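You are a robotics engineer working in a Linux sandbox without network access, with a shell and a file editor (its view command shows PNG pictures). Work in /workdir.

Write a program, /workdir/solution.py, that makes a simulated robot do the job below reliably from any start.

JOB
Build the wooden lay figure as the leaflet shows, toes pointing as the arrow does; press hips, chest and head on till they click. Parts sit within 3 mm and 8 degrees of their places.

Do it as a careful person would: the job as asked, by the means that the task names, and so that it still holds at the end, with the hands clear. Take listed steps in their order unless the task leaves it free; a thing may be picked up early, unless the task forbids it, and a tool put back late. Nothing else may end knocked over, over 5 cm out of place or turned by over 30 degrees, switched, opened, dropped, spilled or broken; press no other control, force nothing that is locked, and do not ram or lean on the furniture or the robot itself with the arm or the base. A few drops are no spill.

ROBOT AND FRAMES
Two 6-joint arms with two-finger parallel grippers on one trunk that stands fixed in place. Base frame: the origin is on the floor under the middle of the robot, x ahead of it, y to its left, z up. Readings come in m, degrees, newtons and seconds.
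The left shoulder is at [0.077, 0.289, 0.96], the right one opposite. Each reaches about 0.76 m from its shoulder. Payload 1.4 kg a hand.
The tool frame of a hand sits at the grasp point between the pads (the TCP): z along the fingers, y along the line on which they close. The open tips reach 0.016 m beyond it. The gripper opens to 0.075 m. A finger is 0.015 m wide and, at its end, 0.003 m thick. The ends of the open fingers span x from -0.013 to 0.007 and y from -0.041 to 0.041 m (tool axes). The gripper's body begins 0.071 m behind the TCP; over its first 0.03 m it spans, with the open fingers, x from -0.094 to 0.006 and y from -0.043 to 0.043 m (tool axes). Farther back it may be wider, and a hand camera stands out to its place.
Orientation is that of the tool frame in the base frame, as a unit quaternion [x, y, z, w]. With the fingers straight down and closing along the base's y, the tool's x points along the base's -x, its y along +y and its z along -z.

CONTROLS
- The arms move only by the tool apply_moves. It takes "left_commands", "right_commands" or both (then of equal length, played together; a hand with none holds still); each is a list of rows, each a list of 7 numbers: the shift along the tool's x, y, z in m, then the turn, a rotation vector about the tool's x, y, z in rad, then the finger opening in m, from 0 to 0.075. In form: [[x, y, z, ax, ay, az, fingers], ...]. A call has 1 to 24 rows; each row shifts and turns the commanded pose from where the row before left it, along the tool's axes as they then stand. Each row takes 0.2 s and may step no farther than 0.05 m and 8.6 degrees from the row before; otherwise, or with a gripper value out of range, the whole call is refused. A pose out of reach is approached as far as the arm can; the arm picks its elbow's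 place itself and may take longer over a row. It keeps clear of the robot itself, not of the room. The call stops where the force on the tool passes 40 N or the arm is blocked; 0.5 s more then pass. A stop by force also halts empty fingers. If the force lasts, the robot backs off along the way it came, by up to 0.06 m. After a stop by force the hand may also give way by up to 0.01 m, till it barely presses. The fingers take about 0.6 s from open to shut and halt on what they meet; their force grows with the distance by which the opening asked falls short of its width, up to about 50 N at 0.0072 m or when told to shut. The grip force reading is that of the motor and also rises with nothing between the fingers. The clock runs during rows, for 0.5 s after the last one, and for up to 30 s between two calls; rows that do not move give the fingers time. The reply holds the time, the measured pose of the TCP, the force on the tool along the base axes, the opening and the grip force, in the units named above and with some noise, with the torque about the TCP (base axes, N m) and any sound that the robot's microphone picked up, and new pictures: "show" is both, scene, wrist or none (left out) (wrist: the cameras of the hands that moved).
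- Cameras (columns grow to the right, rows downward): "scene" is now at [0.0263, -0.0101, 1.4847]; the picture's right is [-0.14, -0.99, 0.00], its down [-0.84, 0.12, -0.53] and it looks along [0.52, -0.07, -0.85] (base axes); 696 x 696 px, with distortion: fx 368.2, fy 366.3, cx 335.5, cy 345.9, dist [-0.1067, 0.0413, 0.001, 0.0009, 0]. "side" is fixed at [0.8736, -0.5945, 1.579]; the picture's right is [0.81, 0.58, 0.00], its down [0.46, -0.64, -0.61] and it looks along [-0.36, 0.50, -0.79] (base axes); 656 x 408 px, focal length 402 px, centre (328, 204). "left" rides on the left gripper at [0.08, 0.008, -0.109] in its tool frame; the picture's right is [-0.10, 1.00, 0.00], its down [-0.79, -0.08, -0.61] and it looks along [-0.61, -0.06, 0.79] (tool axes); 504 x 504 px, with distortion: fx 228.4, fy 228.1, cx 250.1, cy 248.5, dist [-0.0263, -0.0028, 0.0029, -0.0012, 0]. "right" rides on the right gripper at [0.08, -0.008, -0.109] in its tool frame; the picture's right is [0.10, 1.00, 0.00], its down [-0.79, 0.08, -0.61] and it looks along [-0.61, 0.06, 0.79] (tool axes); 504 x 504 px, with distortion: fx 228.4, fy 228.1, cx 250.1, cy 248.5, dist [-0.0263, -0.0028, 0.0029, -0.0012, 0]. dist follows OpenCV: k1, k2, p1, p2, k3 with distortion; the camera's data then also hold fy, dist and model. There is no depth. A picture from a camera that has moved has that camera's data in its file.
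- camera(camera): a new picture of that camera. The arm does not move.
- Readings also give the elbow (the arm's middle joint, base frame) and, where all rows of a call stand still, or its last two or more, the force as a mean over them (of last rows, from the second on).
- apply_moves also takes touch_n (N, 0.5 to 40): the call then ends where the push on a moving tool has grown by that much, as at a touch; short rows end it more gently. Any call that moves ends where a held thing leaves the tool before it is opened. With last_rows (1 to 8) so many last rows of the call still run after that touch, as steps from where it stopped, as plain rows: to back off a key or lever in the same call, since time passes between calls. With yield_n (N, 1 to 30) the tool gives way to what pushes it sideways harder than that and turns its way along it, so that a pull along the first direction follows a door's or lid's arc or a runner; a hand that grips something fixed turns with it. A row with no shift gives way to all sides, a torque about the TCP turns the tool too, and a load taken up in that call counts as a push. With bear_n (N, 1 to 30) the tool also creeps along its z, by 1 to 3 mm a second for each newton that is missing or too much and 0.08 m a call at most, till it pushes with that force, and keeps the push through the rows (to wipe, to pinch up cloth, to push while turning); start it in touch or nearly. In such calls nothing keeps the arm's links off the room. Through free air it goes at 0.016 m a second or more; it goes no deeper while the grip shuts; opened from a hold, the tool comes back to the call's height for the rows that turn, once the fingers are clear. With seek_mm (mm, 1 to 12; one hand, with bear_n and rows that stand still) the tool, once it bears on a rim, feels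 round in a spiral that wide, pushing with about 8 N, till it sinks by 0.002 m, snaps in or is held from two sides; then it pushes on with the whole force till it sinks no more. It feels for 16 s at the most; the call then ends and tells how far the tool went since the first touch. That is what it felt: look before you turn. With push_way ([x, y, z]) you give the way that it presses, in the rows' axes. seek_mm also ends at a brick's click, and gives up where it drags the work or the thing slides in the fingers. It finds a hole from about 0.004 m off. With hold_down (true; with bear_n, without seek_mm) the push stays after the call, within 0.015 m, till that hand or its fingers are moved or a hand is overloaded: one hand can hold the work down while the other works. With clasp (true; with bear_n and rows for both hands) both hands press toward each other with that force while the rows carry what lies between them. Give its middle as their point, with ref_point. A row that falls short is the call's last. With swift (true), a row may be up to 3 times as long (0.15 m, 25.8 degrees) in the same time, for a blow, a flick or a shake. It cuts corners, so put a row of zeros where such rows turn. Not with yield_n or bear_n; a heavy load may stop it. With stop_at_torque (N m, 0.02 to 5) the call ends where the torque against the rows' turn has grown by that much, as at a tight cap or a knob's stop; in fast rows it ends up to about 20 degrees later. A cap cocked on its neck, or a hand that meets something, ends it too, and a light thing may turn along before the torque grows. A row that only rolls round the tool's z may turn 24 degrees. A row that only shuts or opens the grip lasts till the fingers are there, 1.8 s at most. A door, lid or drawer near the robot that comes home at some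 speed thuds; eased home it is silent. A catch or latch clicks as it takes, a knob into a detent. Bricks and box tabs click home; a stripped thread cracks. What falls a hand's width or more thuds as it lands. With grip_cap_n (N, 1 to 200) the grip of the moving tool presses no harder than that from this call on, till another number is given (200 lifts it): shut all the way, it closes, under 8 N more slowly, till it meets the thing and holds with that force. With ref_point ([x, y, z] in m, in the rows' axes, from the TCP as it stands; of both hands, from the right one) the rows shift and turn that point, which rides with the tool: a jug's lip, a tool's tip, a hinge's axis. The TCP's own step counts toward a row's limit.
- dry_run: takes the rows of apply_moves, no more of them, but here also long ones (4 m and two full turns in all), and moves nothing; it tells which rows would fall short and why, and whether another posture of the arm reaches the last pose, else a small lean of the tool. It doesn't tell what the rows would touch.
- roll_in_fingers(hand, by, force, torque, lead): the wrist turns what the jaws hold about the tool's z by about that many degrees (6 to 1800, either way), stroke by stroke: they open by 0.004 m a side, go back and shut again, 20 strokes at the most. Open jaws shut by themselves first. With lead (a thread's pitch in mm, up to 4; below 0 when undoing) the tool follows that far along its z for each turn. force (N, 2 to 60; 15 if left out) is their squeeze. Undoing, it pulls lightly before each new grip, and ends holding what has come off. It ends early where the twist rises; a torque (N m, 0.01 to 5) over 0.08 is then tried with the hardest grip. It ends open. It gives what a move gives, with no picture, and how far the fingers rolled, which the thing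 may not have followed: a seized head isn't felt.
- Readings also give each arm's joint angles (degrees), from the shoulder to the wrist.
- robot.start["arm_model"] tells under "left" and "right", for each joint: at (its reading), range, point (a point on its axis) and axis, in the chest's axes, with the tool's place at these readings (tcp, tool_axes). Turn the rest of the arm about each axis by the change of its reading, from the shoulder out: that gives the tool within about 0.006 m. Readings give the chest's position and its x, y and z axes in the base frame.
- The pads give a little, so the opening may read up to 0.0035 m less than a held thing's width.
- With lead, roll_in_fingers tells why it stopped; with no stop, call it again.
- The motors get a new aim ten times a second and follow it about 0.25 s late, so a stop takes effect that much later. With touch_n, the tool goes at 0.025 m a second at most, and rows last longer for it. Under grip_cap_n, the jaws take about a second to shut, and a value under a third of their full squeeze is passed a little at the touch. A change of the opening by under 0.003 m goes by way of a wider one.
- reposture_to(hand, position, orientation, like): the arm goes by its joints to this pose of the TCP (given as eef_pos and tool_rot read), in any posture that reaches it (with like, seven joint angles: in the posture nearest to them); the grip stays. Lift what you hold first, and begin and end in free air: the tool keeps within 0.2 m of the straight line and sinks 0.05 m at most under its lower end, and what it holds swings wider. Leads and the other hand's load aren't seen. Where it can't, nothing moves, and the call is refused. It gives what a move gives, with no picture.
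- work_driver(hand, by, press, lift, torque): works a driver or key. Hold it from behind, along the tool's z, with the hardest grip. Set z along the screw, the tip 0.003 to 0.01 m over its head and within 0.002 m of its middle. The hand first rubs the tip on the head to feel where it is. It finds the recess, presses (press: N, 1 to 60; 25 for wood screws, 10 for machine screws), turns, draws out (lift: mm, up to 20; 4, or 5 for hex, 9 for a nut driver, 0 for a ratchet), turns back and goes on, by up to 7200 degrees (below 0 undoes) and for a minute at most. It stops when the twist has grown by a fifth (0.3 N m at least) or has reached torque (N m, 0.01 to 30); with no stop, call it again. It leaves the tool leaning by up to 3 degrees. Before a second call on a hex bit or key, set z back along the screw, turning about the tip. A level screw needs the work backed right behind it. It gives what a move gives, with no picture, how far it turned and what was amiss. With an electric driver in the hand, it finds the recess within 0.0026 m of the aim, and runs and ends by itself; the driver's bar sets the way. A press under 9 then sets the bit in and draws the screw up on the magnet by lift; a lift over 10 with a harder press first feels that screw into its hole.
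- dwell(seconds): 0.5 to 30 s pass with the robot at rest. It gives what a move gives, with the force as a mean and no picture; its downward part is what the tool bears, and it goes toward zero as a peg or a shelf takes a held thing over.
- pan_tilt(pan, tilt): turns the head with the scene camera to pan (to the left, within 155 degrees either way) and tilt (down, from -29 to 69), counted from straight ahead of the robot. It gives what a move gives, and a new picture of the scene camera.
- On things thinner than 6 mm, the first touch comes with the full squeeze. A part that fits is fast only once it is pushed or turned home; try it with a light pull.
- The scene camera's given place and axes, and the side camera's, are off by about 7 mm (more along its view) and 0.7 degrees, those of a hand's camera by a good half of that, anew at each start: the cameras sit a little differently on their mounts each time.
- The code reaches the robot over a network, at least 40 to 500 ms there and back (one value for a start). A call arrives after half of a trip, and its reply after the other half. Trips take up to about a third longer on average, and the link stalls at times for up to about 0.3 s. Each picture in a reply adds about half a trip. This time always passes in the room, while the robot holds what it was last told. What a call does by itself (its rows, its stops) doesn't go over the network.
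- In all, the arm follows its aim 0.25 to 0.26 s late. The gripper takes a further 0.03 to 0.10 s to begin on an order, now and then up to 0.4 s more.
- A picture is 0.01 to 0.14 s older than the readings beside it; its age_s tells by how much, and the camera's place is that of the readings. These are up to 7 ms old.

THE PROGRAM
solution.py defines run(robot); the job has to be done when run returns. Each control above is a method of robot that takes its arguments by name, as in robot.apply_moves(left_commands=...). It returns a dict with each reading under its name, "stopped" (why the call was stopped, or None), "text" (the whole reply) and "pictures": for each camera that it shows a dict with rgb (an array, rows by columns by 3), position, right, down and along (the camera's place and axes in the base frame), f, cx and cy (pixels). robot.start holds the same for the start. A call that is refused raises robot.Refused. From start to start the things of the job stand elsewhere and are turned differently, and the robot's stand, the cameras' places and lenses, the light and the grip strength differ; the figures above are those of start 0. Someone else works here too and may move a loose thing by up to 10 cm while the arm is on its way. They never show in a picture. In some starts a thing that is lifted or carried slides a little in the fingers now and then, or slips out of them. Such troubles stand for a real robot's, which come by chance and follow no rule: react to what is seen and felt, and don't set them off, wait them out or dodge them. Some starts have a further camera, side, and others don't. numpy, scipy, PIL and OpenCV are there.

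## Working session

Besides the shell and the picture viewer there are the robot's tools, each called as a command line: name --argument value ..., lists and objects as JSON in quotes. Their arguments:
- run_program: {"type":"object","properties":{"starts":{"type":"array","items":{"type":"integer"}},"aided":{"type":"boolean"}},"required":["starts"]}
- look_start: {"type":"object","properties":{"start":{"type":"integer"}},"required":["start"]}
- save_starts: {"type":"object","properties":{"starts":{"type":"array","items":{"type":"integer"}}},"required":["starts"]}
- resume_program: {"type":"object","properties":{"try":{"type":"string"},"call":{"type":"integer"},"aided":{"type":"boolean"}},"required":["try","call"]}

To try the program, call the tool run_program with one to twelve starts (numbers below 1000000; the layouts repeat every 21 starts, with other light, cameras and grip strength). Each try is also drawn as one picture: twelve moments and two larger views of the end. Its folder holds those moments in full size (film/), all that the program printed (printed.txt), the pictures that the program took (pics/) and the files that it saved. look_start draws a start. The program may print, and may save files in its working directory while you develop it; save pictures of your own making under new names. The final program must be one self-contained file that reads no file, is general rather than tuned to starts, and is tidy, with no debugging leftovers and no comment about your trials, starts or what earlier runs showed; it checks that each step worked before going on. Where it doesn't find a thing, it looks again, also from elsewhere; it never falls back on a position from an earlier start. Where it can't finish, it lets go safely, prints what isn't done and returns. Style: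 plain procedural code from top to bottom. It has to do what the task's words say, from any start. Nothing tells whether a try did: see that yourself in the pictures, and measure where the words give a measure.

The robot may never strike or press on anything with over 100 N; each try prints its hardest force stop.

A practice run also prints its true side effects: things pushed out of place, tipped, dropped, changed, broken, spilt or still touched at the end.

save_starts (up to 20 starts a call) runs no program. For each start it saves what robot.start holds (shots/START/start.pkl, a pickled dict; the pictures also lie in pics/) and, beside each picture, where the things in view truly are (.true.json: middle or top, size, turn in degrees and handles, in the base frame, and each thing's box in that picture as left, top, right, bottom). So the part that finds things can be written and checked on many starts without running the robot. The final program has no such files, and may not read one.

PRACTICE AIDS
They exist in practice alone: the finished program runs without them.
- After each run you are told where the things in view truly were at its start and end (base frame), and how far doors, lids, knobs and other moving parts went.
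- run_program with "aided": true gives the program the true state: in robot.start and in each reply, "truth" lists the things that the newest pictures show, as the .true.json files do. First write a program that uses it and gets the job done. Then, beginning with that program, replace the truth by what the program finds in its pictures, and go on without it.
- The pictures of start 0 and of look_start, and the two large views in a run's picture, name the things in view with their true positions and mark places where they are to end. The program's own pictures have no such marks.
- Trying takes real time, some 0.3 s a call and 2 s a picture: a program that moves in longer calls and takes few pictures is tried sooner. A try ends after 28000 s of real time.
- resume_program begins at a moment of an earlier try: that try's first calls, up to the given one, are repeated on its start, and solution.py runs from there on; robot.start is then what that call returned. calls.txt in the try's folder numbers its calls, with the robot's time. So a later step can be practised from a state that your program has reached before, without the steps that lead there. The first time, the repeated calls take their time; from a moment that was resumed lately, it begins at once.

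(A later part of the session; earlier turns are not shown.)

```bash
cd /workdir && wc -l src/*.py && cat src/10_head.py src/20_parts.py src/30_arm.py
```

```text
  121 src/10_head.py
   84 src/20_parts.py
   88 src/30_arm.py
  147 src/40_filter.py
  271 src/50_measure.py
   38 src/55_mat.py
  124 src/57_recognise.py
  124 src/60_space.py
  116 src/65_motion.py
  159 src/70_plan.py
  109 src/75_survey.py
  148 src/80_act.py
 1529 total
"""Builds the wooden lay figure on its stand.

One Kalman filter holds the errors of the arms and cameras and the pose of every part, and is fed with the
outlines of the parts in the pictures. One hand threads a part while the other hand's camera watches from the side.
Poses are 4x4 matrices in the base frame; lengths are in metres, angles in radians, unless a name says otherwise.
"""
from functools import partial
from types import SimpleNamespace as Record

import cv2
import numpy as np
from scipy.ndimage import maximum_filter
from scipy.sparse.csgraph import dijkstra
from scipy.spatial import ConvexHull
from scipy.spatial.transform import Rotation

MM, DEG = 1e-3, np.pi / 180
X, Y, Z = 0, 1, 2
UP = np.array([0., 0., 1.])
HANDS = ('left', 'right')
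OTHER = {'left': 'right', 'right': 'left'}
SIDE = {'left': 1, 'right': -1}
MAT_TOP, TABLE_TOP = .739, .730
MAT_SIZE = np.array([.55, .84])
NOTHING = np.zeros((0, 4))
LIGHT, DARK, BARE, BLACK, GREY = range(5)

world = Record()


class Setback(Exception):
    """A step did not work; the caller looks at the scene again and goes on from what it finds."""


# ---------------------------------------------------------------------------------------------------- geometry

def norm(v):
    return np.sqrt(np.sum(np.square(v), axis=-1))


def unit(v):
    return v / (norm(v)[..., None] + 1e-12)


def grid(*axes):
    return np.stack(np.meshgrid(*axes, indexing='ij'), -1).reshape(-1, len(axes)).astype(float)


def shift(*v):
    v = np.asarray(v[0] if len(v) == 1 else v, float)
    T = np.tile(np.eye(4), v.shape[:-1] + (1, 1))
    T[..., :3, 3] = v
    return T


def turn(axis, angle):
    i, j = (axis + 1) % 3, (axis + 2) % 3
    T = np.tile(np.eye(4), np.shape(angle) + (1, 1))
    T[..., i, i] = T[..., j, j] = np.cos(angle)
    T[..., j, i] = np.sin(angle)
    T[..., i, j] = -T[..., j, i]
    return T


def nudged(T, step):
    """T shifted by step[:3] and turned about its own origin by the rotation vector step[3:]."""
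    out = T.copy()
    out[:3, :3] = cv2.Rodrigues(np.array(step[3:], float))[0] @ T[:3, :3]
    out[:3, 3] += step[:3]
    return out


def difference(A, B):
    """The step that nudges B into A."""
    return np.r_[A[:3, 3] - B[:3, 3], Rotation.from_matrix(A[:3, :3] @ B[:3, :3].T).as_rotvec()]


def inverse(T):
    out = np.zeros_like(T)
    out[..., :3, :3] = np.swapaxes(T[..., :3, :3], -1, -2)
    out[..., :3, 3:] = -out[..., :3, :3] @ T[..., :3, 3:]
    out[..., 3, 3] = 1
    return out


def apply(T, points):
    return points @ np.swapaxes(T[..., :3, :3], -1, -2) + (T[..., None, :3, 3] if np.ndim(points) > 1 else T[..., :3, 3])


def heading(v):
    return np.arctan2(v[..., Y], v[..., X])


def wrap(angle, period=2 * np.pi):
    return (angle + period / 2) % period - period / 2


def on_plane(x, y, yaw, z=MAT_TOP):
    return shift(np.stack(np.broadcast_arrays(x, y, z), -1)) @ turn(Z, yaw)


def facets(points):
    """Planes (outward normal, offset) of the convex hull, bevelled by its bounding box."""
    box = np.c_[np.r_[np.eye(3), -np.eye(3)], np.r_[-points.max(0), points.min(0)]]
    return np.unique(np.round(np.r_[ConvexHull(points).equations, box], 5), axis=0)


def moved(T, spheres):
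    centres = apply(T, spheres[:, :3])
    return np.concatenate([centres, np.broadcast_to(spheres[:, 3:], centres.shape[:-1] + (1,))], -1)


def sphere_gap(a, b):
    return (norm(a[..., None, :3] - b[:, :3]) - a[..., 3:] - b[:, 3]).min((-1, -2), initial=1.)


def chain(a, b, radius, gap):
    """Spheres (x, y, z, radius) along a line."""
    n = int(norm(np.subtract(b, a)) / gap) + 2
    return np.c_[np.linspace(a, b, n), np.full(n, radius)]


# ---------------------------------------------------------------------------------------------------- the parts
# Each part's frame has its origin at the mouth of its bore and z along the bore. The figure faces -y.

def lathe(radii, heights, squash=1., sides=24):
    """Vertices of a turned piece. Millimetres in, metres out; a pair of heights is spread evenly."""
    z = np.linspace(*heights, len(radii)) if len(heights) == 2 else heights
    a = np.arange(sides) * 2 * np.pi / sides
    return np.array([(r * np.cos(t), r * np.sin(t) * squash, h) for r, h in zip(radii, z) for t in a]) * MM


def ball(centre, radius):
    a = np.linspace(.15, np.pi - .15, 11)
    return lathe(radius * np.sin(a), -radius * np.cos(a)) + centre


def spheres_in(points):
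    """A few spheres that fill a convex piece to within 2 mm of its surface."""
    planes = facets(points)
    step = max(1.5 * MM, np.ptp(points, axis=0).max() / 30)
    cells = grid(*[(a + b) / 2 + step * np.arange(-n, n + 1) for a, b in zip(points.min(0), points.max(0))
                   for n in [int((b - a) / 2 / step)]])
    depth = -np.max([cells @ p[:3] + p[3] for p in planes], axis=0)
    inner = np.c_[cells, depth][depth > .55 * depth.max()]
    skin = np.r_[cells[(depth > 0) & (depth < step)], points[::3]]
    covers = np.array([norm(skin - s[:3]) < s[3] + 2 * MM for s in inner])
    chosen = []
    while covers.sum(1).max() > len(skin) / 300:
        chosen.append(covers.sum(1).argmax())
        covers = covers[:, ~covers[chosen[-1]]]
    return inner[chosen] + [0, 0, 0, .5 * MM]


def shape(pieces, ways, grips, leans=((X, 90),), rods=(), pins=(), flips=False):
    """ways: how many turns about z look alike (0: any). grips: (point in mm, azimuths in degrees or None, width).
    leans: the ways it can lie other than upright (axis, degrees). flips: whether it is the same upside down."""
    points = np.vstack([p for _, p in pieces])
    spheres = [spheres_in(p) for m, p in pieces if m != BARE]
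    spheres += [chain(a, b, r, 2 * r) for a, b, r in list(rods) + list(pins)]
    return Record(pieces=pieces, ways=ways, grips=grips, leans=leans, rods=rods, flips=flips, points=points,
                  spheres=np.vstack(spheres), height=points[:, Z].max(), middle=(points.min(0) + points.max(0)) / 2)


FOOT_SECTIONS = [(12, 3.5, 3.2, 7), (8, 6.4, 5.4, 12.5), (1, 7.3, 6.5, 13), (-6, 7.8, 6.2, 13), (-12, 8.1, 7, 10.8),
                 (-18, 8.3, 8.1, 7.8), (-24, 6.4, 5.6, 6.6), (-30, 3.6, 3.6, 4.8)]
FOOT = np.array([(s * w, y, z) for y, low, high, top in FOOT_SECTIONS for s in (-1, 1)
                 for w, z in ((low, 0), (low, top / 2), (high, top))]) * MM
ARROW = np.array([(-11.5, -36.5, 20), (11.5, -36.5, 20), (0, -52.5, 20)]) * MM
LEG_RODS = [shift(s * .018, 0, .020) for s in (-1, 1)]
ARM_RODS = [shift(s * .0329, 0, .043) @ turn(Y, s * 28 * DEG) for s in (-1, 1)]
LEG_ROD_LENGTH, ARM_ROD_LENGTH, ROD_RADIUS = .143, .097, .002
CROSSWISE = (0, 90, 180, 270)

SHAPES = {
    'stand': shape([(DARK, lathe([62, 62, 56.5], [5.5, 14.3, 20.2], sides=72)), (BARE, ARROW)], 1,
                   [((s * 18, 0, 148), None, 4) for s in (-1, 1)], (),
                   rods=[(T[:3, 3], apply(T, UP * LEG_ROD_LENGTH), ROD_RADIUS) for T in LEG_RODS]),
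    'foot': shape([(LIGHT, FOOT)], 1, [((0, -6, 7), (90, 270), 16)],
                  ((Y, 90), (Y, -90), (Y, 180))),
    'shin': shape([(LIGHT, lathe([5.5, 6.1, 6.7, 7.2, 7.6, 8.05, 8.2, 7.8, 6.3], [0, 49.2]))], 0, [((0, 0, 33), None, 17)]),
    'knee': shape([(DARK, lathe([5.2, 6.6, 7.6, 8.1, 8.3, 8.1, 7.6, 6.6, 5.2], [0, 14]))], 0, [((0, 0, 7), None, 17)],
                  flips=True),
    'thigh': shape([(LIGHT, lathe([6.6, 7.6, 8.6, 9.4, 10, 10.5, 10.5, 9.9, 8.3], [0, 54.2]))], 0, [((0, 0, 36), None, 22)]),
    'hips': shape([(LIGHT, lathe([23.7, 26.8, 29.5, 29.8, 29.6, 28, 25, 21.8, 10.5], [0, 30], .55, 40))], 2,
                  [((0, 0, 45), CROSSWISE, 6), ((0, 0, 14), (0, 180), 33)], pins=[(UP * .03, UP * .054, .0035)]),
    'waist': shape([(DARK, lathe([8.7, 10.6, 11.8, 12.5, 12.8, 12.5, 11.8, 10.6, 8.7], [0, 13.7]))], 0,
                   [((0, 0, 7), None, 26)], ((X, 45), (X, 90)), flips=True),
    'chest': shape([(LIGHT, lathe([18.3, 21, 24.5, 27, 28.5, 28.8, 27.3, 14.3], [0, 7.7, 15.4, 23, 30.7, 38.4, 46, 53.3], .6, 40))]
                   + [(DARK, ball(T[:3, 3], 9.4)) for T in ARM_RODS], 2, [((0, 0, 60), None, 5)],
                   rods=[(apply(T, UP * .009), apply(T, UP * ARM_ROD_LENGTH), ROD_RADIUS) for T in ARM_RODS],
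                   pins=[(UP * .053, UP * .062, .0025)]),
    'head': shape([(LIGHT, lathe([6, 8.8, 10.8, 12.6, 13.6, 13.3, 11.3, 8.1, 4.2],
                                 [13, 14.5, 18, 23.3, 29.6, 35.8, 41.1, 44.7, 46])),
                   (DARK, lathe([7.5, 6.4], [0, 14]))], 0, [((0, 0, 31), None, 27)]),
    'upper arm': shape([(LIGHT, lathe([6.2, 7.2, 7.8, 7.85, 7.85, 7.65, 7.3, 6.8, 6.3], [0, 31.3])),
                        (DARK, lathe([4.9, 6.7, 7.1, 6.7, 5.2], [31.3, 42]))], 0,
                       [((0, 0, 18), None, 16), ((0, 0, 36.5), None, 14)]),
    'forearm': shape([(LIGHT, lathe([5.7, 6.6, 6.8, 6.7, 6.4, 6, 5.7, 5.2, 4.7], [0, 35.2]))], 0,
                     [((0, 0, 17), None, 13), ((0, 0, 29), None, 11)]),
    'hand': shape([(LIGHT, lathe([5.4, 6.5, 7.9, 8.5, 8.9, 8.6, 8.05, 6.7, 3.2], [0, 29.2], .75))], 2,
                  [((0, 0, 16), None, 16)]),
}
KIT = ['stand', 'hips', 'waist', 'chest', 'head'] + 2 * ['foot', 'shin', 'knee', 'thigh', 'upper arm', 'forearm', 'hand']


# ---------------------------------------------------------------------------------------------------- the arms

SHOULDER = {h: np.array([.06, .3 * SIDE[h], .96]) for h in HANDS}
LINKS = [shift(0, 0, 0), shift(.02, 0, 0), shift(0, 0, .264), shift(-.06, 0, .2449), shift(0, 0, .074), shift(0, 0, 0)]
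AXES = (Z, Y, Y, Y, X, Z)
TOOL = np.array([.0439, 0, .1663])
LOWEST, HIGHEST = np.array([-140, -85, 18, -88, -88, -118]) * DEG, np.array([140, 100, 170, 88, 88, 118]) * DEG
STIFFNESS = np.array([80., 80., 80., 10., 10., 10.])
LENS = {h: np.array([.08, .008 * SIDE[h], -.109]) for h in HANDS}
WIDEST = .075


def frames(hand, q):
    """Poses of the six joints and, last, of the tool."""
    T, out = shift(SHOULDER[hand]), []
    for j in range(6):
        T = T @ LINKS[j] @ turn(AXES[j], q[..., j])
        out.append(T)
    return np.stack(out + [T @ shift(TOOL)], -3)


def joint_twists(F):
    """For each joint, the velocity of the base frame's origin and the spin that it gives the tool."""
    spin = F[range(6), :3, AXES]
    return np.c_[np.cross(F[:6, :3, 3], spin), spin].T


def joints_for(hand, T):
    """Joint angles for tool poses; NaN where the arm is too short."""
    wrist = T[..., :3, 3] - T[..., :3, :3] @ TOOL - SHOULDER[hand]
    swing = heading(wrist)
    M = turn(Z, -swing) @ T
    pitch = wrap(np.arctan2(M[..., 0, 2], M[..., 2, 2]) - np.pi / 2) + np.pi / 2
    upper, fore, bend = LINKS[2][Z, 3], norm(LINKS[3][:3, 3]), np.arctan2(-LINKS[3][X, 3], LINKS[3][Z, 3])
    r = norm(wrist[..., :2]) - LINKS[1][X, 3] - LINKS[4][Z, 3] * np.sin(pitch)
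    z = wrist[..., Z] - LINKS[4][Z, 3] * np.cos(pitch)
    cosine = (r * r + z * z - upper ** 2 - fore ** 2) / (2 * upper * fore)
    elbow = np.arccos(np.where(abs(cosine) <= 1, cosine, np.nan))
    lift = np.arctan2(r, z) - np.arctan2(fore * np.sin(elbow), upper + fore * np.cos(elbow))
    return np.stack([swing, lift, elbow + bend, pitch - lift - elbow - bend, -np.arcsin(np.clip(M[..., 1, 2], -1, 1)),
                     np.arctan2(M[..., 1, 0], M[..., 1, 1])], -1)


def aimed(azimuth, tilt):
    """Tool orientation with the fingers tilted from straight down toward an azimuth, closing horizontally."""
    return turn(Z, azimuth) @ turn(Y, np.pi - tilt)


def slab(*sections):
    """A convex piece from sections (z, x from, x to, y from, y to) in mm; returns its corners and planes."""
    corners = np.array([(x, y, z) for z, x0, x1, y0, y1 in sections for x in (x0, x1) for y in (y0, y1)]) * MM
    return corners, facets(corners)


FINGER = [slab((16, -5.5, 5.5, 0, 3), (2, -17, 6, 0, 5.5)), slab((2, -17, 6, 0, 5.5), (-42, -40, 6, 0, 24)),
          slab((-42, -40, 6, 0, 24), (-64, -62, 7, 0, 28), (-72, -90, 7, 0, 28))]
HAND_BODY = [slab((-66, -94, 7, -48, 48), (-102, -94, 7, -48, 48)), slab((-100, -76, -12, -32, 32), (-200, -76, -12, -32, 32))]
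CAMERA = {h: [slab(*[(z, x0, x1, 8 * SIDE[h] - 14, 8 * SIDE[h] + 14) for z, x0, x1 in
                     ((-100, 84, 88), (-116, 64, 101), (-123, 66, 104), (-139, 80, 84))]),
              slab((-104, 0, 75, -10, 10), (-128, 0, 85, -10, 10))] for h in HANDS}


def hand_pieces(hand, opening, camera=True):
    """The convex pieces (corners, planes) of a gripper in its tool frame."""
    pieces = []
    for s in (-1, 1):
        for corners, planes in FINGER:
            planes = planes * [1, s, 1, 1]
            planes[:, 3] -= planes[:, Y] * s * opening / 2
            pieces.append((corners * [1, s, 1] + [0, s * opening / 2, 0], planes))
    return pieces + HAND_BODY + (CAMERA[hand] if camera else [])


ARM_PIECES = [(1, slab((-40, -42, 42, -50, 50), (300, -42, 42, -50, 50))),
              (2, slab((-40, -60, 40, -42, 42), (30, -100, 40, -42, 42), (280, -95, -25, -42, 42))),
              (3, slab((-35, -40, 50, -45, 45), (112, -40, 50, -45, 45)))]


def arm_spheres(hand, F, opening):
    """An arm with the joint poses F as coarse spheres, from the fingers back to the shoulder."""
    side = [[(-.001, s * opening / 2, .008, .01), (-.009, s * (opening / 2 + .006), -.012, .017),
             (-.018, s * (opening / 2 + .01), -.04, .03), (-.016, s * .035, -.078, .035), (-.07, s * .035, -.078, .035)]
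            for s in (-1, 1)]
    local = [(6, np.vstack(side)), (6, chain(LENS[hand] + [.007, 0, -.01], (0, 0, -.11), .022, .03)),
             (6, chain((-.044, 0, -.1), (-.044, 0, -.16), .04, .04)), (3, chain((0, 0, .074), (0, 0, 0), .055, .08)),
             (2, chain((-.06, 0, .245), (-.03, 0, .02), .055, .05)), (1, chain((0, 0, .264), (0, 0, 0), .06, .06))]
    return np.concatenate([moved(F[..., i, :, :], spheres) for i, spheres in local], -2)
```

```bash
cd /workdir && cat src/40_filter.py src/50_measure.py
```

```text
# ---------------------------------------------------------------------------------------------------- the estimate
# The state holds each arm's joint offsets, joint plays and tool error, each camera's mount, and a small step
# for each thing, counted in the axes of what carries it: the room, a hand or another thing.

OFFSETS, PLAYS, TOOLS = {'left': 0, 'right': 24}, {'left': 6, 'right': 30}, {'left': 12, 'right': 36}
MOUNTS = {'left': 18, 'right': 42, 'scene': 48}
PLAY = np.array([.15, .15, .15, .25, .25, .25]) * DEG


def six(at):
    return slice(at, at + 6)


def spread(mm, degrees):
    return np.r_[np.ones(3) * mm * MM, np.ones(3) * degrees * DEG]


ARM_DOUBT = np.r_[np.array([1.2, 1.2, 1.2, 2.5, 2.5, 3]) * DEG, PLAY, spread(3, .3), spread(3.5, .5)]
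ROBOT_DOUBT = np.r_[ARM_DOUBT, ARM_DOUBT, spread(7, .7)]


def start_estimate():
    world.x, world.P = np.zeros(len(ROBOT_DOUBT)), np.diag(ROBOT_DOUBT ** 2)
    world.things, world.mat = [new_thing(kind) for kind in KIT], new_thing('mat')


def new_thing(kind):
    world.x, world.P = np.pad(world.x, (0, 6)), np.pad(world.P, (0, 6))
    return Record(kind=kind, shape=SHAPES.get(kind), at=len(world.x) - 6, parent=None, T=np.eye(4), state='lost',
                  failed_grips=[])


def true_joints(hand, joints=None):
    return (joints or world.joints)[hand] + world.x[six(OFFSETS[hand])] + world.x[six(PLAYS[hand])]


def tool_error(hand):
    return nudged(np.eye(4), world.x[six(TOOLS[hand])])


def true_frames(hand, q):
    F = frames(hand, q)
    F[..., -1, :, :] = F[..., -1, :, :] @ tool_error(hand)
    return F


def solve(hand, T):
    """True joint angles that bring the true tool to these poses."""
    return joints_for(hand, T @ inverse(tool_error(hand)))


def pose(body, joints=None):
    """Pose of the room (None), a hand (its name) or a thing."""
    if body is None:
        return np.eye(4)
    if isinstance(body, str):
        return true_frames(body, true_joints(body, joints))[-1]
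    return pose(body.parent, joints) @ nudged(body.T, world.x[six(body.at)])


def carried(J, at, axes, origin):
    """Adds to a Jacobian the six states that shift and turn a body along given axes."""
    J[:, six(at)] = np.block([[axes, np.cross(origin, axes.T).T], [np.zeros((3, 3)), axes]])
    return J


def jacobian(body, joints):
    """How the body's twist depends on the state."""
    if body is None or isinstance(body, str):
        J = np.zeros((6, len(world.x)))
        if body:
            F = frames(body, true_joints(body, joints))
            J[:, six(OFFSETS[body])] = J[:, six(PLAYS[body])] = joint_twists(F)
            carried(J, TOOLS[body], F[-1, :3, :3], F[-1, :3, 3])
        return J
    return carried(jacobian(body.parent, joints), body.at, pose(body.parent, joints)[:3, :3], pose(body, joints)[:3, 3])


def anchor(thing, state, parent, T, sigma, pivot=None):
    """Starts a thing's estimate afresh at the pose T."""
    thing.state, thing.parent, thing.T = state, parent, inverse(pose(parent)) @ T
    s = six(thing.at)
    world.x[s] = world.P[s] = world.P[:, s] = 0
    loosen(thing, sigma, pivot)


def loosen(thing, sigma, pivot=None):
    """The thing may have shifted, and turned about a pivot, in the frame of what carries it."""
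    A = np.eye(6)
    if pivot is not None:
        A[:3, 3:] = np.cross(pivot - thing.T[:3, 3], np.eye(3)).T
    world.P[six(thing.at), six(thing.at)] += A * sigma ** 2 @ A.T


def age_play(hand, travel):
    """What is known of an arm's play fades as its joints travel."""
    keep = np.exp(-norm(travel) / (25 * DEG)) * (.7 + .3 * np.exp(-abs(travel) / DEG))
    s = six(PLAYS[hand])
    world.x[s] *= keep
    world.P[s] *= keep[:, None]
    world.P[:, s] *= keep
    world.P[s, s] += np.diag((1 - keep ** 2) * PLAY ** 2)


def present():
    return [t for t in world.things if t.state != 'lost']


def present_spheres(ignore=()):
    return np.vstack([NOTHING] + [moved(pose(t), t.shape.spheres) for t in present() if not any(t is i for i in ignore)])


def place_camera(view):
    """Sets the view's camera pose, its Jacobian and the pieces that may hide things, from the state."""
    hand = view.camera if view.camera in HANDS else None
    carrier = pose(hand, view.joints)
    view.T = carrier @ nudged(world.mount[hand] if hand else view.given, world.x[six(MOUNTS[view.camera])])
    view.J = carried(jacobian(hand, view.joints), MOUNTS[view.camera], carrier[:3, :3], view.T[:3, 3])
    view.screens = [(pose(world.mat), LEAFLET)] if world.mat.state != 'lost' else []
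    for h in HANDS:
        F = true_frames(h, true_joints(h, view.joints))
        view.screens += [(F[-1], piece) for piece in hand_pieces(h, view.opening[h], h != hand)]
        view.screens += [(F[i], piece) for i, piece in ARM_PIECES if h != hand]


def fuse(views, sense, rounds):
    """Iterated Kalman update. sense(view, round) yields, piece by piece, what carries the piece, its points,
    the picture directions in which they were measured, the offsets found, their weights and the piece's common error."""
    start, identity = world.x.copy(), np.eye(len(world.x))
    for k in range(rounds):
        H, g = np.zeros_like(world.P), np.zeros_like(world.x)
        for view in views:
            place_camera(view)
            for relative, points, normals, offsets, weights, common in sense(view, k):
                A = np.c_[pixel_rates(view, points, normals), offsets]
                B = np.c_[normals, np.ones(len(points))] * common
                AB = (A.T * weights) @ B
                M = (A.T * weights) @ A - AB @ np.linalg.solve((B.T * weights) @ B + np.eye(3), AB.T)
                H += relative.T @ M[:6, :6] @ relative
                g += relative.T @ M[:6, 6]
        gain = np.linalg.solve(identity + world.P @ H, world.P)
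        world.x = start + gain @ (g + H @ (world.x - start))
    world.P = (gain + gain.T) / 2
    for view in views:
        place_camera(view)


# ---------------------------------------------------------------------------------------------------- pictures

LEAFLET = slab((0, 72, 260, -20, 412), (285, 170, 182, -20, 412))
FINGERTIP = np.array([(5.6, 0, 16), (5.6, 3, 16), (-5.3, 0, 16), (6, 0, 4), (6, 4.9, 4), (-9.3, 0, 12), (-16.5, 0, 4)]) * MM
EDGE_COLOURS = np.array([[1, 1, 0], [0, -2, .3], [-1, 1, 0]])
EDGE_SHRINK = .4


def camera_pose(picture):
    T = shift(picture['position'])
    T[:3, :3] = Rotation.from_matrix(np.array([picture['right'], picture['down'], picture['along']]).T).as_matrix()
    return T


def new_view(camera, picture):
    view = Record(camera=camera, rgb=np.ascontiguousarray(picture['rgb'], np.uint8), given=camera_pose(picture),
                  focal=np.array([picture['f'], picture.get('fy', picture['f'])]),
                  centre=np.array([picture['cx'], picture['cy']]), warp=np.array(picture.get('dist', np.zeros(5)), float),
                  joints=dict(world.joints), opening=dict(world.opening))
    place_camera(view)
    return view


def project(view, points):
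    local = (points - view.T[:3, 3]) @ view.T[:3, :3]
    x, y = (local[:, :2] / np.maximum(local[:, 2:], 1e-3)).T
    k1, k2, p1, p2 = view.warp[:4]
    r2 = np.minimum(x * x + y * y, 3)
    g = 1 + k1 * r2 + k2 * r2 * r2
    bent = np.stack([x * g + 2 * p1 * x * y + p2 * (r2 + 2 * x * x), y * g + p1 * (r2 + 2 * y * y) + 2 * p2 * x * y], 1)
    return bent * view.focal + view.centre, local[:, 2]


def to_level(view, pixels, z):
    """Where the rays of these pixels meet a level plane, at 2 m at the farthest."""
    K = np.array([[view.focal[0], 0, view.centre[0]], [0, view.focal[1], view.centre[1]], [0, 0, 1]])
    flat = cv2.undistortPoints(np.array(pixels, float).reshape(-1, 1, 2), K, view.warp)[:, 0]
    rays = unit(np.c_[flat, np.ones(len(flat))]) @ view.T[:3, :3].T
    drop = view.T[Z, 3] - z
    return view.T[:3, 3] + rays * (drop / np.maximum(-rays[:, Z], drop / 2))[:, None]


def pixel_rates(view, points, normals):
    """Pixels that each point travels along its normal for a twist of its body against the camera."""
    local = (points - view.T[:3, 3]) @ view.T[:3, :3]
    n = normals * view.focal / local[:, 2:]
    rate = np.c_[n, -(n * local[:, :2]).sum(1) / local[:, 2]] @ view.T[:3, :3].T
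    return np.c_[rate, np.cross(points, rate)]


def sample(image, pixels):
    flat = pixels.reshape(-1, 2).astype(np.float32)
    rows = np.pad(flat, ((0, 1024 - len(flat) % 1024), (0, 0))).reshape(-1, 1024, 2)
    values = cv2.remap(image, rows, None, cv2.INTER_LINEAR, borderMode=cv2.BORDER_REPLICATE)
    return values.reshape(-1, *image.shape[2:])[:len(flat)].reshape(pixels.shape[:-1] + image.shape[2:]).astype(np.float32)


def in_picture(view, pixels, border=4):
    return ((pixels > border) & (pixels < np.array(view.rgb.shape[1::-1]) - 1 - border)).all(-1)


def screened(eye, points, screens, margin):
    """Which points lie behind one of the convex pieces, seen from the eye."""
    out = np.zeros(len(points), bool)
    rays = (points - eye).T.astype(np.float32)
    for T, (_, planes) in screens:
        normals = planes[:, :3] @ T[:3, :3].T
        start = (normals @ (eye - T[:3, 3]) + planes[:, 3] - margin).astype(np.float32)
        rate = normals.astype(np.float32) @ rays
        facing = start > 0
        if facing.any():
            enter = (start[facing, None] / np.maximum(-rate[facing], 1e-9)).max(0)
            out |= (enter < 1) & (start[~facing, None] + np.minimum(enter, 1) * rate[~facing] <= 0).all(0)
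    return out


def visible(view, points, margin=1.5 * MM):
    pixels, depth = project(view, points)
    ok = in_picture(view, pixels) & (depth > .02)
    ok[ok] = ~screened(view.T[:3, 3], points[ok], view.screens, margin)
    return ok


def mat_colours(view):
    points = apply(pose(world.mat), grid(np.arange(-.24, .05, .008), np.arange(-.38, .38, .008), [0]))
    return sample(view.rgb, project(view, points[visible(view, points, .01)])[0]) + 3


def balance(views):
    """Takes each camera's colour cast from the grey mat."""
    for camera in {v.camera for v in views}:
        colours = np.vstack([mat_colours(v) for v in views if v.camera == camera])
        if len(colours) > 100:
            world.tint[camera] = np.median(colours[:, 1:2] / colours, axis=0)


def tones(view, blur=.7):
    """Logarithms of the red, green and blue of a picture, without its colour cast."""
    return np.log(cv2.GaussianBlur((view.rgb + np.float32(3)) * world.tint[view.camera].astype(np.float32), (0, 0), blur))


def classify(view):
    """Gives the view maps of how much each pixel looks like light wood, dark wood, no wood, black and not green."""
    r, g, b = cv2.split(tones(view))
    wood = np.clip((r - b - .14) / .22, 0, 1) * np.clip((r - g) / .06, 0, 1)
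    dark = np.clip((r - 2 * g + b + .1) / .11, 0, 1)
    grey = np.median(np.r_[np.log(mat_colours(view)[:, 1]), g[::50, ::50].ravel()])
    black = np.clip((np.float32(grey) - g - .15) / .35, 0, 1)
    maps = wood * (1 - dark / 2), wood * (1 + dark) / 2, 1 - wood, black, np.clip((r - g + .14) / .09, 0, 1)
    view.material = (255 * np.array(maps)).astype(np.uint8)
    return view


def outline(view, points):
    """Evenly spaced points on the outline of a convex piece, or None if it is not in the picture."""
    pixels, depth = project(view, points)
    if depth.min() < .015 or not in_picture(view, pixels).any():
        return None
    a = cv2.convexHull(pixels.astype(np.float32), returnPoints=False)[:, 0]
    b = np.roll(a, -1)
    sides = pixels[b] - pixels[a]
    lengths = norm(sides) + 1e-9
    normals = sides[:, ::-1] * [1, -1] / lengths[:, None]
    ends = np.cumsum(lengths)
    count = int(np.clip(ends[-1] / 2.5, 10, 70))
    along = (np.arange(count) + .5) * ends[-1] / count
    k = np.searchsorted(ends, along)
    part = (ends[k] - along) / lengths[k]
    part = (part / depth[a[k]] / (part / depth[a[k]] + (1 - part) / depth[b[k]]))[:, None]
    rim = points[a[k]] * part + points[b[k]] * (1 - part)
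    return Record(points=rim, pixels=project(view, rim)[0], normals=normals[k], hull=pixels[a],
                  lines=np.c_[normals, -(normals * pixels[a]).sum(1)])


def find_edges(view, pixels, normals, reach, material):
    """Offsets along the normals at which the material ends, and which of them are plain to see."""
    t = np.arange(-2 * int(reach + 3.5), 2 * int(reach + 3.5) + 1) / 2
    spots = pixels[:, None] + normals[:, None] * t[:, None]
    colour = sample(view.rgb, spots) * world.tint[view.camera] @ EDGE_COLOURS
    made = sample(view.material[material], spots) / 255
    inside, outside = (made[:, :-12] + made[:, 2:-10]) / 2, (made[:, 10:-2] + made[:, 12:]) / 2
    contrast = (colour[:, 1:-11] + colour[:, 3:-9] - colour[:, 9:-3] - colour[:, 11:-1]) / 2
    slope = np.maximum(((colour[:, 5:-7] - colour[:, 7:-5]) * contrast).sum(2), 0)
    score = slope ** .35 * inside * np.maximum(inside - outside + .08, 0) * (1 - .4 * (t[6:-6] / (reach + 1)) ** 2)
    row, k = np.arange(len(pixels)), score.argmax(1)
    near = k[:, None] + np.arange(2, 11)
    step = colour[row[:, None], near - 1] - colour[row[:, None], near + 1]
    weight = np.maximum((step * contrast[row, k][:, None]).sum(2), 0) ** 2
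    plain = (inside[row, k] > .5) & (inside[row, k] - outside[row, k] > .2) & (norm(contrast[row, k]) > 8)
    return (weight * t[near]).sum(1) / (weight.sum(1) + 1e-6) + EDGE_SHRINK, plain


def find_rod(view, pixels, normals, half_width, reach):
    """Offsets of the straight ridge that a rod makes near these pixels."""
    wing = int(round(2 * half_width + 3))
    n = int(2 * reach)
    t = np.arange(-n - wing, n + wing + 1) / 2
    spots = pixels[:, None, None] + normals[:, None, None] * t[:, None, None] \
        + (normals[:, ::-1] * [1, -1])[:, None, None] * np.arange(-3, 4, 1.5)[:, None]
    across = np.lib.stride_tricks.sliding_window_view(sample(view.rgb, spots).mean(2), 2 * wing + 1, axis=1)
    left, right = across[..., :1], across[..., -1:]
    core = max(wing - 4, 1)
    score = norm(np.moveaxis(across[..., wing - core:wing + core + 1] - (left + right) / 2, 2, 3)).mean(2) \
        - .6 * norm((left - right)[..., 0])
    row = np.arange(len(pixels))
    ends = grid(np.arange(2 * n + 1), np.arange(2 * n + 1))
    lines = np.round(np.linspace(ends[:, 0], ends[:, 1], len(pixels), axis=1)).astype(int)
    k = lines[(np.clip(score, 0, 40)[row, lines].mean(1) * (1 - .3 * (norm(ends - n) / (n + 1)) ** 2)).argmax()]
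    ground = left + (right - left) * np.linspace(0, 1, 2 * wing + 1)
    weight = norm(np.swapaxes((across - ground)[row, k], 1, 2))
    weight = np.minimum(weight, .7 * weight.max(1, keepdims=True)) ** 2
    return (k - n) / 2 + weight @ np.arange(-wing, wing + 1) / 2 / (weight.sum(1) + 1e-6), score[row, k] > 9


def features(view):
    """The outlines and rods that the view should show, each with the points that nothing hides."""
    found = []
    for thing in present():
        T = pose(thing, view.joints)
        for material, points in thing.shape.pieces:
            piece = outline(view, apply(T, points))
            if piece:
                piece.thing, piece.material, piece.solid = thing, material, material != BARE
                piece.ceiling = T[Z, 3] + thing.shape.height - MM if thing.kind == 'stand' else np.inf
                found.append(piece)
        for a, b, radius in thing.shape.rods:
            ends, depth = project(view, apply(T, np.array([a, b])))
            count = int(min(norm(ends[1] - ends[0]) / 8, 20))
            if count > 1 and depth.min() > .02:
                points = apply(T, np.linspace(a, b, 2 * count + 1)[1::2])
                pixels = project(view, points)[0]
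                found.append(Record(thing=thing, material=None, solid=False, points=points, pixels=pixels,
                                    normals=unit(np.gradient(pixels, axis=0))[:, ::-1] * [1, -1],
                                    half_width=radius * view.focal[0] / depth.mean()))
    if not found:
        return []
    points, pixels = np.vstack([f.points for f in found]), np.vstack([f.pixels for f in found])
    owner = np.repeat(np.arange(len(found)), [len(f.points) for f in found])
    clear = visible(view, points)
    for i, piece in enumerate(found):
        if piece.solid:
            near = clear & (owner != i) & (points[:, Z] < piece.ceiling) \
                & ((pixels > piece.hull.min(0) - 3) & (pixels < piece.hull.max(0) + 3)).all(1)
            clear[near] = (pixels[near] @ piece.lines[:, :2].T + piece.lines[:, 2]).max(1) > 2.5
        elif piece.material is None:
            near = clear & (owner != i) & np.array([f.material is None for f in found])[owner]
            across = ((pixels[near, None] - piece.pixels) * piece.normals).sum(2)
            clear[near] = ~((abs(across) < 2 * piece.half_width + 3) & (norm(pixels[near, None] - piece.pixels) < 12)).any(1)
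    for i, f in enumerate(found):
        f.points, f.pixels, f.normals = (a[clear[owner == i]] for a in (f.points, f.pixels, f.normals))
    return [f for f in found if len(f.points) > 2]


def fingertips(view):
    """The outlines of the camera's own fingertips, which tell where the camera sits on the hand."""
    found = []
    for s in (-1, 1) if view.camera in HANDS else ():
        T = pose(view.camera, view.joints) @ shift(0, s * view.opening[view.camera] / 2, 0)
        tip = outline(view, apply(T, FINGERTIP * [1, s, 1]))
        keep = apply(inverse(T), tip.points)[:, Z] > FINGERTIP[:, Z].min() + MM
        found.append(Record(thing=view.camera, material=BLACK, points=tip.points[keep], pixels=tip.pixels[keep],
                            normals=tip.normals[keep]))
    return found


def mat_edges(view):
    """The back and side edges of the mat as the view should show them."""
    found = []
    for axis, s in (X, 1), (Y, 1), (Y, -1):
        T = pose(world.mat) @ turn(Z, heading(s * np.eye(2)[axis])) @ shift(MAT_SIZE[axis] / 2, 0, 0)
        side_shows = apply(inverse(T), view.T[:3, 3])[X] > 0
        points = apply(T, grid([0], np.linspace(-.48, .48, 40) * MAT_SIZE[1 - axis], [side_shows * (TABLE_TOP - MAT_TOP)]))
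        points = points[visible(view, points, .01)]
        if len(points) > 4:
            pixels = project(view, points)[0]
            normals = unit(project(view, points + T[:3, Y] * MM)[0] - pixels)[:, ::-1] * [1, -1]
            normals *= np.sign(((project(view, points + T[:3, X] * MM)[0] - pixels) * normals).sum(1, keepdims=True))
            found.append(Record(thing=world.mat, material=GREY, points=points, pixels=pixels, normals=normals))
    return found


def fit_outlines(views, sources=(features,), rounds=5):
    """Updates the estimate from the views, and notes in each how much of every thing it showed and how well it fitted."""
    def sense(view, k):
        view.shown, view.fitted = np.zeros((2, len(world.x)))
        for f in [f for source in sources for f in source(view)]:
            relative = jacobian(f.thing, view.joints) - view.J
            rates = pixel_rates(view, f.points, f.normals) @ relative
            doubt = np.sqrt(((rates @ world.P) * rates).sum(1).mean())
            reach = max(2., min(2.5 * doubt, max(14, .4 * np.ptp(f.pixels, axis=0).max())) * .6 ** k)
            if f.material is None:
                if reach > 4:
                    continue
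                offsets, plain = find_rod(view, f.pixels, f.normals, f.half_width, reach)
            else:
                offsets, plain = find_edges(view, f.pixels, f.normals, reach, f.material)
            if f.material in (LIGHT, DARK, GREY):
                view.shown[f.thing.at] += len(plain)
                view.fitted[f.thing.at] += (plain & (abs(offsets) < 1.2)).sum()
            if plain.sum() > max(2, .25 * len(plain)):
                weights = plain / (1 + (3 * offsets / reach) ** 2) / (.2 * reach) ** 2 / np.sqrt(max(1, plain.sum() / 6))
                yield relative, f.points, f.normals, offsets, weights, np.array([.2, .2, .3 * (f.material is not None)])
    fuse(views, sense, rounds)


def support(thing, views):
    """How many outline points of the thing the views showed, and the share of them that fitted."""
    shown = sum(v.shown[thing.at] for v in views)
    return shown, sum(v.fitted[thing.at] for v in views) / max(shown, 1)
```

```bash
cd /workdir && cat src/55_mat.py src/57_recognise.py
```

```text
# ---------------------------------------------------------------------------------------------------- the mat

def top_view(views, images, frame, xs, ys):
    """The mean of the images, laid out on a level grid; NaN where no view shows it."""
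    points = apply(frame, grid(xs, ys, [0]))
    total, count = np.zeros((2, len(points)))
    for view, image in zip(views, images):
        shown = visible(view, points, .006)
        total += shown * sample(image, project(view, points)[0])
        count += shown
    return (total / np.where(count, count, np.nan)).reshape(len(xs), len(ys))


def find_mat(views, guess, yaws, span, cell):
    """Finds the grey mat by its edges against the greener table. Returns its pose and how plain the edges were."""
    greens = [np.subtract(*cv2.split(tones(v))[1::-1]) for v in views]
    (a, b), n, best = np.round(MAT_SIZE / 2 / cell).astype(int), int(span / cell), (-np.inf, guess)
    xs, ys = np.arange(-a - n - 2, a + n + 3) * cell, np.arange(-b - n - 2, b + n + 3) * cell
    for yaw in yaws:
        frame = guess @ turn(Z, yaw)
        green = top_view(views, greens, frame, xs, ys)
        along_x, along_y = (np.nan_to_num(np.clip(np.roll(green, -1, k) + np.roll(green, -2, k) - np.roll(green, 1, k)
                                                  - np.roll(green, 2, k), -.25, .25)) for k in (X, Y))
        ends, sides = cv2.blur(along_x, (2 * b + 1, 1)), cv2.blur(along_y, (1, 2 * a + 1))
        score = np.roll(sides, -b, Y) - np.roll(sides, b, Y) + np.roll(ends, -a, X)
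        score = score[a + 2:-a - 2, b + 2:-b - 2]
        i, j = np.unravel_index(score.argmax(), score.shape)
        best = max(best, (score.max(), frame @ shift((i - n) * cell, (j - n) * cell, 0)), key=lambda b: b[0])
    return best[::-1]


def on_mat(points, margin=0.):
    return (abs(apply(inverse(pose(world.mat)), points)[..., :2]) < MAT_SIZE / 2 + margin).all(-1)


def level(points):
    return np.where(on_mat(points), MAT_TOP, TABLE_TOP)


# ---------------------------------------------------------------------------------------------------- finding parts

SCAN_LINES, AROUND = (np.arange(10) + .5) / 10, turn(Z, (np.arange(20) + .5) * np.pi / 10)[:, :2, X]
NEARBY = grid(np.arange(-3, 4), np.arange(-3, 4), [0])
CROSS = cv2.getStructuringElement(cv2.MORPH_CROSS, (3, 3))
SIGNS = {LIGHT: np.array([1, 0]), DARK: np.array([0, 1]), BARE: np.array([0, -1])}


def laid_down(shape, T):
    """These orientations, with the shape resting on z = 0 and its middle over the origin."""
    offset = -apply(T, shape.middle)
    offset[..., Z] = -apply(T, shape.points)[..., Z].min(-1, initial=0)
    return shift(offset) @ T


def resting_poses(shape):
    yaws = turn(Z, np.arange(24) * 15 * DEG)
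    upright = yaws[:24 // shape.ways if shape.ways else 1]
    return laid_down(shape, np.concatenate([upright] + [yaws @ turn(axis, angle * DEG) for axis, angle in shape.leans]))


def evidence(view):
    """For each pixel, from -1 to 1, how much it speaks for light and for dark wood that no known thing explains."""
    signs = cv2.dilate(np.dstack(view.material[:2]), CROSS) / np.float32(127.5) - 1
    size = int(view.focal[0] * .06 / max(view.T[Z, 3] - MAT_TOP, .15))
    floor = cv2.morphologyEx(np.uint8((view.material[BARE] < 150) | (view.material[BLACK] > 200)),
                             cv2.MORPH_OPEN, np.ones((size, size)))
    floor = cv2.dilate(floor, np.ones((7, 7)))
    rows, columns = np.nonzero(floor)
    if len(rows):
        floor[rows, columns] = ~on_mat(to_level(view, np.c_[columns, rows], MAT_TOP), .003)
    for thing in present():
        for _, points in thing.shape.pieces:
            piece = outline(view, apply(pose(thing, view.joints), points))
            if piece:
                hull = np.int32(np.round(piece.hull))
                cv2.polylines(cv2.fillConvexPoly(floor, hull, 1), [hull], True, 1, 3)
    signs[floor > 0] = np.minimum(signs[floor > 0], 0)
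    return signs


def carve(views, signs):
    """Places on the table where all views that can tell show wood."""
    xs, ys = np.arange(-.3, .33, .002), np.arange(-.49, .55, .002)
    points = apply(pose(world.mat), grid(xs, ys, [.003]))
    wood, bare = np.zeros((2, len(points)), np.float32)
    for view, sign in zip(views, signs):
        value = sample(cv2.GaussianBlur(sign.max(2), (0, 0), 1), project(view, points)[0])
        shown = cv2.resize(np.uint8(visible(view, points.reshape(len(xs), len(ys), 3)[::4, ::4].reshape(-1, 3), .006))
                           .reshape(-(-len(xs) // 4), -1), (len(ys), len(xs)), interpolation=cv2.INTER_NEAREST).ravel()
        wood += shown * (value > .15)
        bare += shown * (value < -.4)
    solid = (wood >= min(2, len(views))) & (wood > 3 * bare)
    _, _, stats, centres = cv2.connectedComponentsWithStats(np.uint8(solid).reshape(len(xs), len(ys)))
    return [apply(pose(world.mat), np.array([xs[0] + i * .002, ys[0] + j * .002, 0]))
            for (j, i), area in zip(centres[1:], stats[1:, cv2.CC_STAT_AREA]) if area >= 6]


def cover(view, sums, shape, poses, offsets):
    """The evidence inside the shape's outline for each pose and offset, and the outline's area, in square metres."""
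    centre = poses[:, :3, 3].mean(0)
    pixels, depth = project(view, centre + np.r_[np.zeros((1, 3)), offsets])
    main, total, areas = SIGNS[shape.pieces[0][0]], 0, []
    for points, sign in [(shape.points, main)] + [(p, .7 * (SIGNS[m] - main)) for m, p in shape.pieces[1:]]:
        flat = project(view, apply(poses, points[::2 * (len(points) // 200) + 1]).reshape(-1, 3))[0].reshape(len(poses), -1, 2)
        height = np.ptp(flat[..., 1], axis=1)[:, None]
        rows = flat[..., 1].min(1)[:, None] + height * SCAN_LINES
        limits = ((flat @ AROUND.T).max(1)[:, None] - rows[..., None] * AROUND[:, 1]) / AROUND[:, 0]
        left, right = limits[..., AROUND[:, 0] < 0].max(2), limits[..., AROUND[:, 0] > 0].min(2)
        before, through = (sample(sums, np.float32(np.stack([x - .5, rows], -1))[:, None] + np.float32(pixels[1:] - pixels[0])[:, None])
                           for x in (left, right))
        total = total + (through - before).mean(2) @ sign * height
        areas.append((right - left).mean(1) * height[:, 0])
    scale = (depth[0] / view.focal[0]) ** 2
    return total * scale, areas[0] * scale


def best_rest(sights, place, shape):
    """The resting pose near a place that explains most wood, the area that it explains and that area's share."""
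    poses = shift(place) @ resting_poses(shape)
    rough = sum(cover(*sight, shape, poses, NEARBY * 4 * MM)[0] for sight in sights[:3])
    keep = np.argsort(-rough.max(1) - (poses[:, Z, Z] > .99) * .1 * rough.max())[:14]
    poses = shift(NEARBY[rough[keep].argmax(1)] * 4 * MM) @ poses[keep]
    fine, areas = zip(*[cover(*sight, shape, poses, NEARBY * 1.3 * MM) for sight in sights])
    slack = maximum_filter(np.reshape(fine, (len(sights), -1, 7, 7)), (1, 1, 3, 3)).reshape(np.shape(fine))
    score = (.85 * slack + .15 * np.array(fine)).mean(0)
    k, n = np.unravel_index(score.argmax(), score.shape)
    return shift(NEARBY[n] * 1.3 * MM) @ poses[k], score.max(), score.max() / np.mean(areas, 0)[k]


def sights_of(place, views, sums):
    """The sharpest views that show a place, each with its sums of evidence along the rows."""
    probes = place + grid([-.008, .008], [-.008, .008], [.005, .035])
    sights = [(v, s) for v, s in zip(views, sums) if visible(v, probes).all()]
    sights.sort(key=lambda sight: norm(sight[0].T[:3, 3] - place) / sight[0].focal[0])
    return sights[:5]


def set_loose(thing, T, mm, degrees):
    """Anchors a thing as resting on the table, its place known to so many millimetres and degrees."""
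    lying = T[Z, Z] < .99
    sigma = spread([mm, mm, .3 + lying], [.2 + 5 * lying, .2 + 5 * lying, degrees * (lying or thing.shape.ways > 0)])
    anchor(thing, 'loose', None, T, sigma, apply(T, thing.shape.middle))


def recognise(views, things):
    """Finds lost things in the views, the ones that explain most wood first."""
    signs = [evidence(v) for v in views]
    sums = [np.cumsum(s, axis=1) for s in signs]
    options = []
    for place in carve(views, signs):
        place[Z] = level(place)
        sights = sights_of(place, views, sums)
        options += [(*best_rest(sights, place, SHAPES[kind]), kind, place) for kind in {t.kind for t in things} if sights]
    taken = []
    for T, _, share, kind, place in sorted(options, key=lambda option: -option[1] * max(option[2], 0) ** .5):
        thing = next((t for t in things if t.kind == kind and t.state == 'lost'), None)
        if thing and share > .3 and all(norm(place - other) > 0 for other in taken) \
                and sphere_gap(moved(T, thing.shape.spheres), present_spheres()) > -.005:
            set_loose(thing, T, 2.5, 7)
            taken.append(place)
    return len(taken)
```

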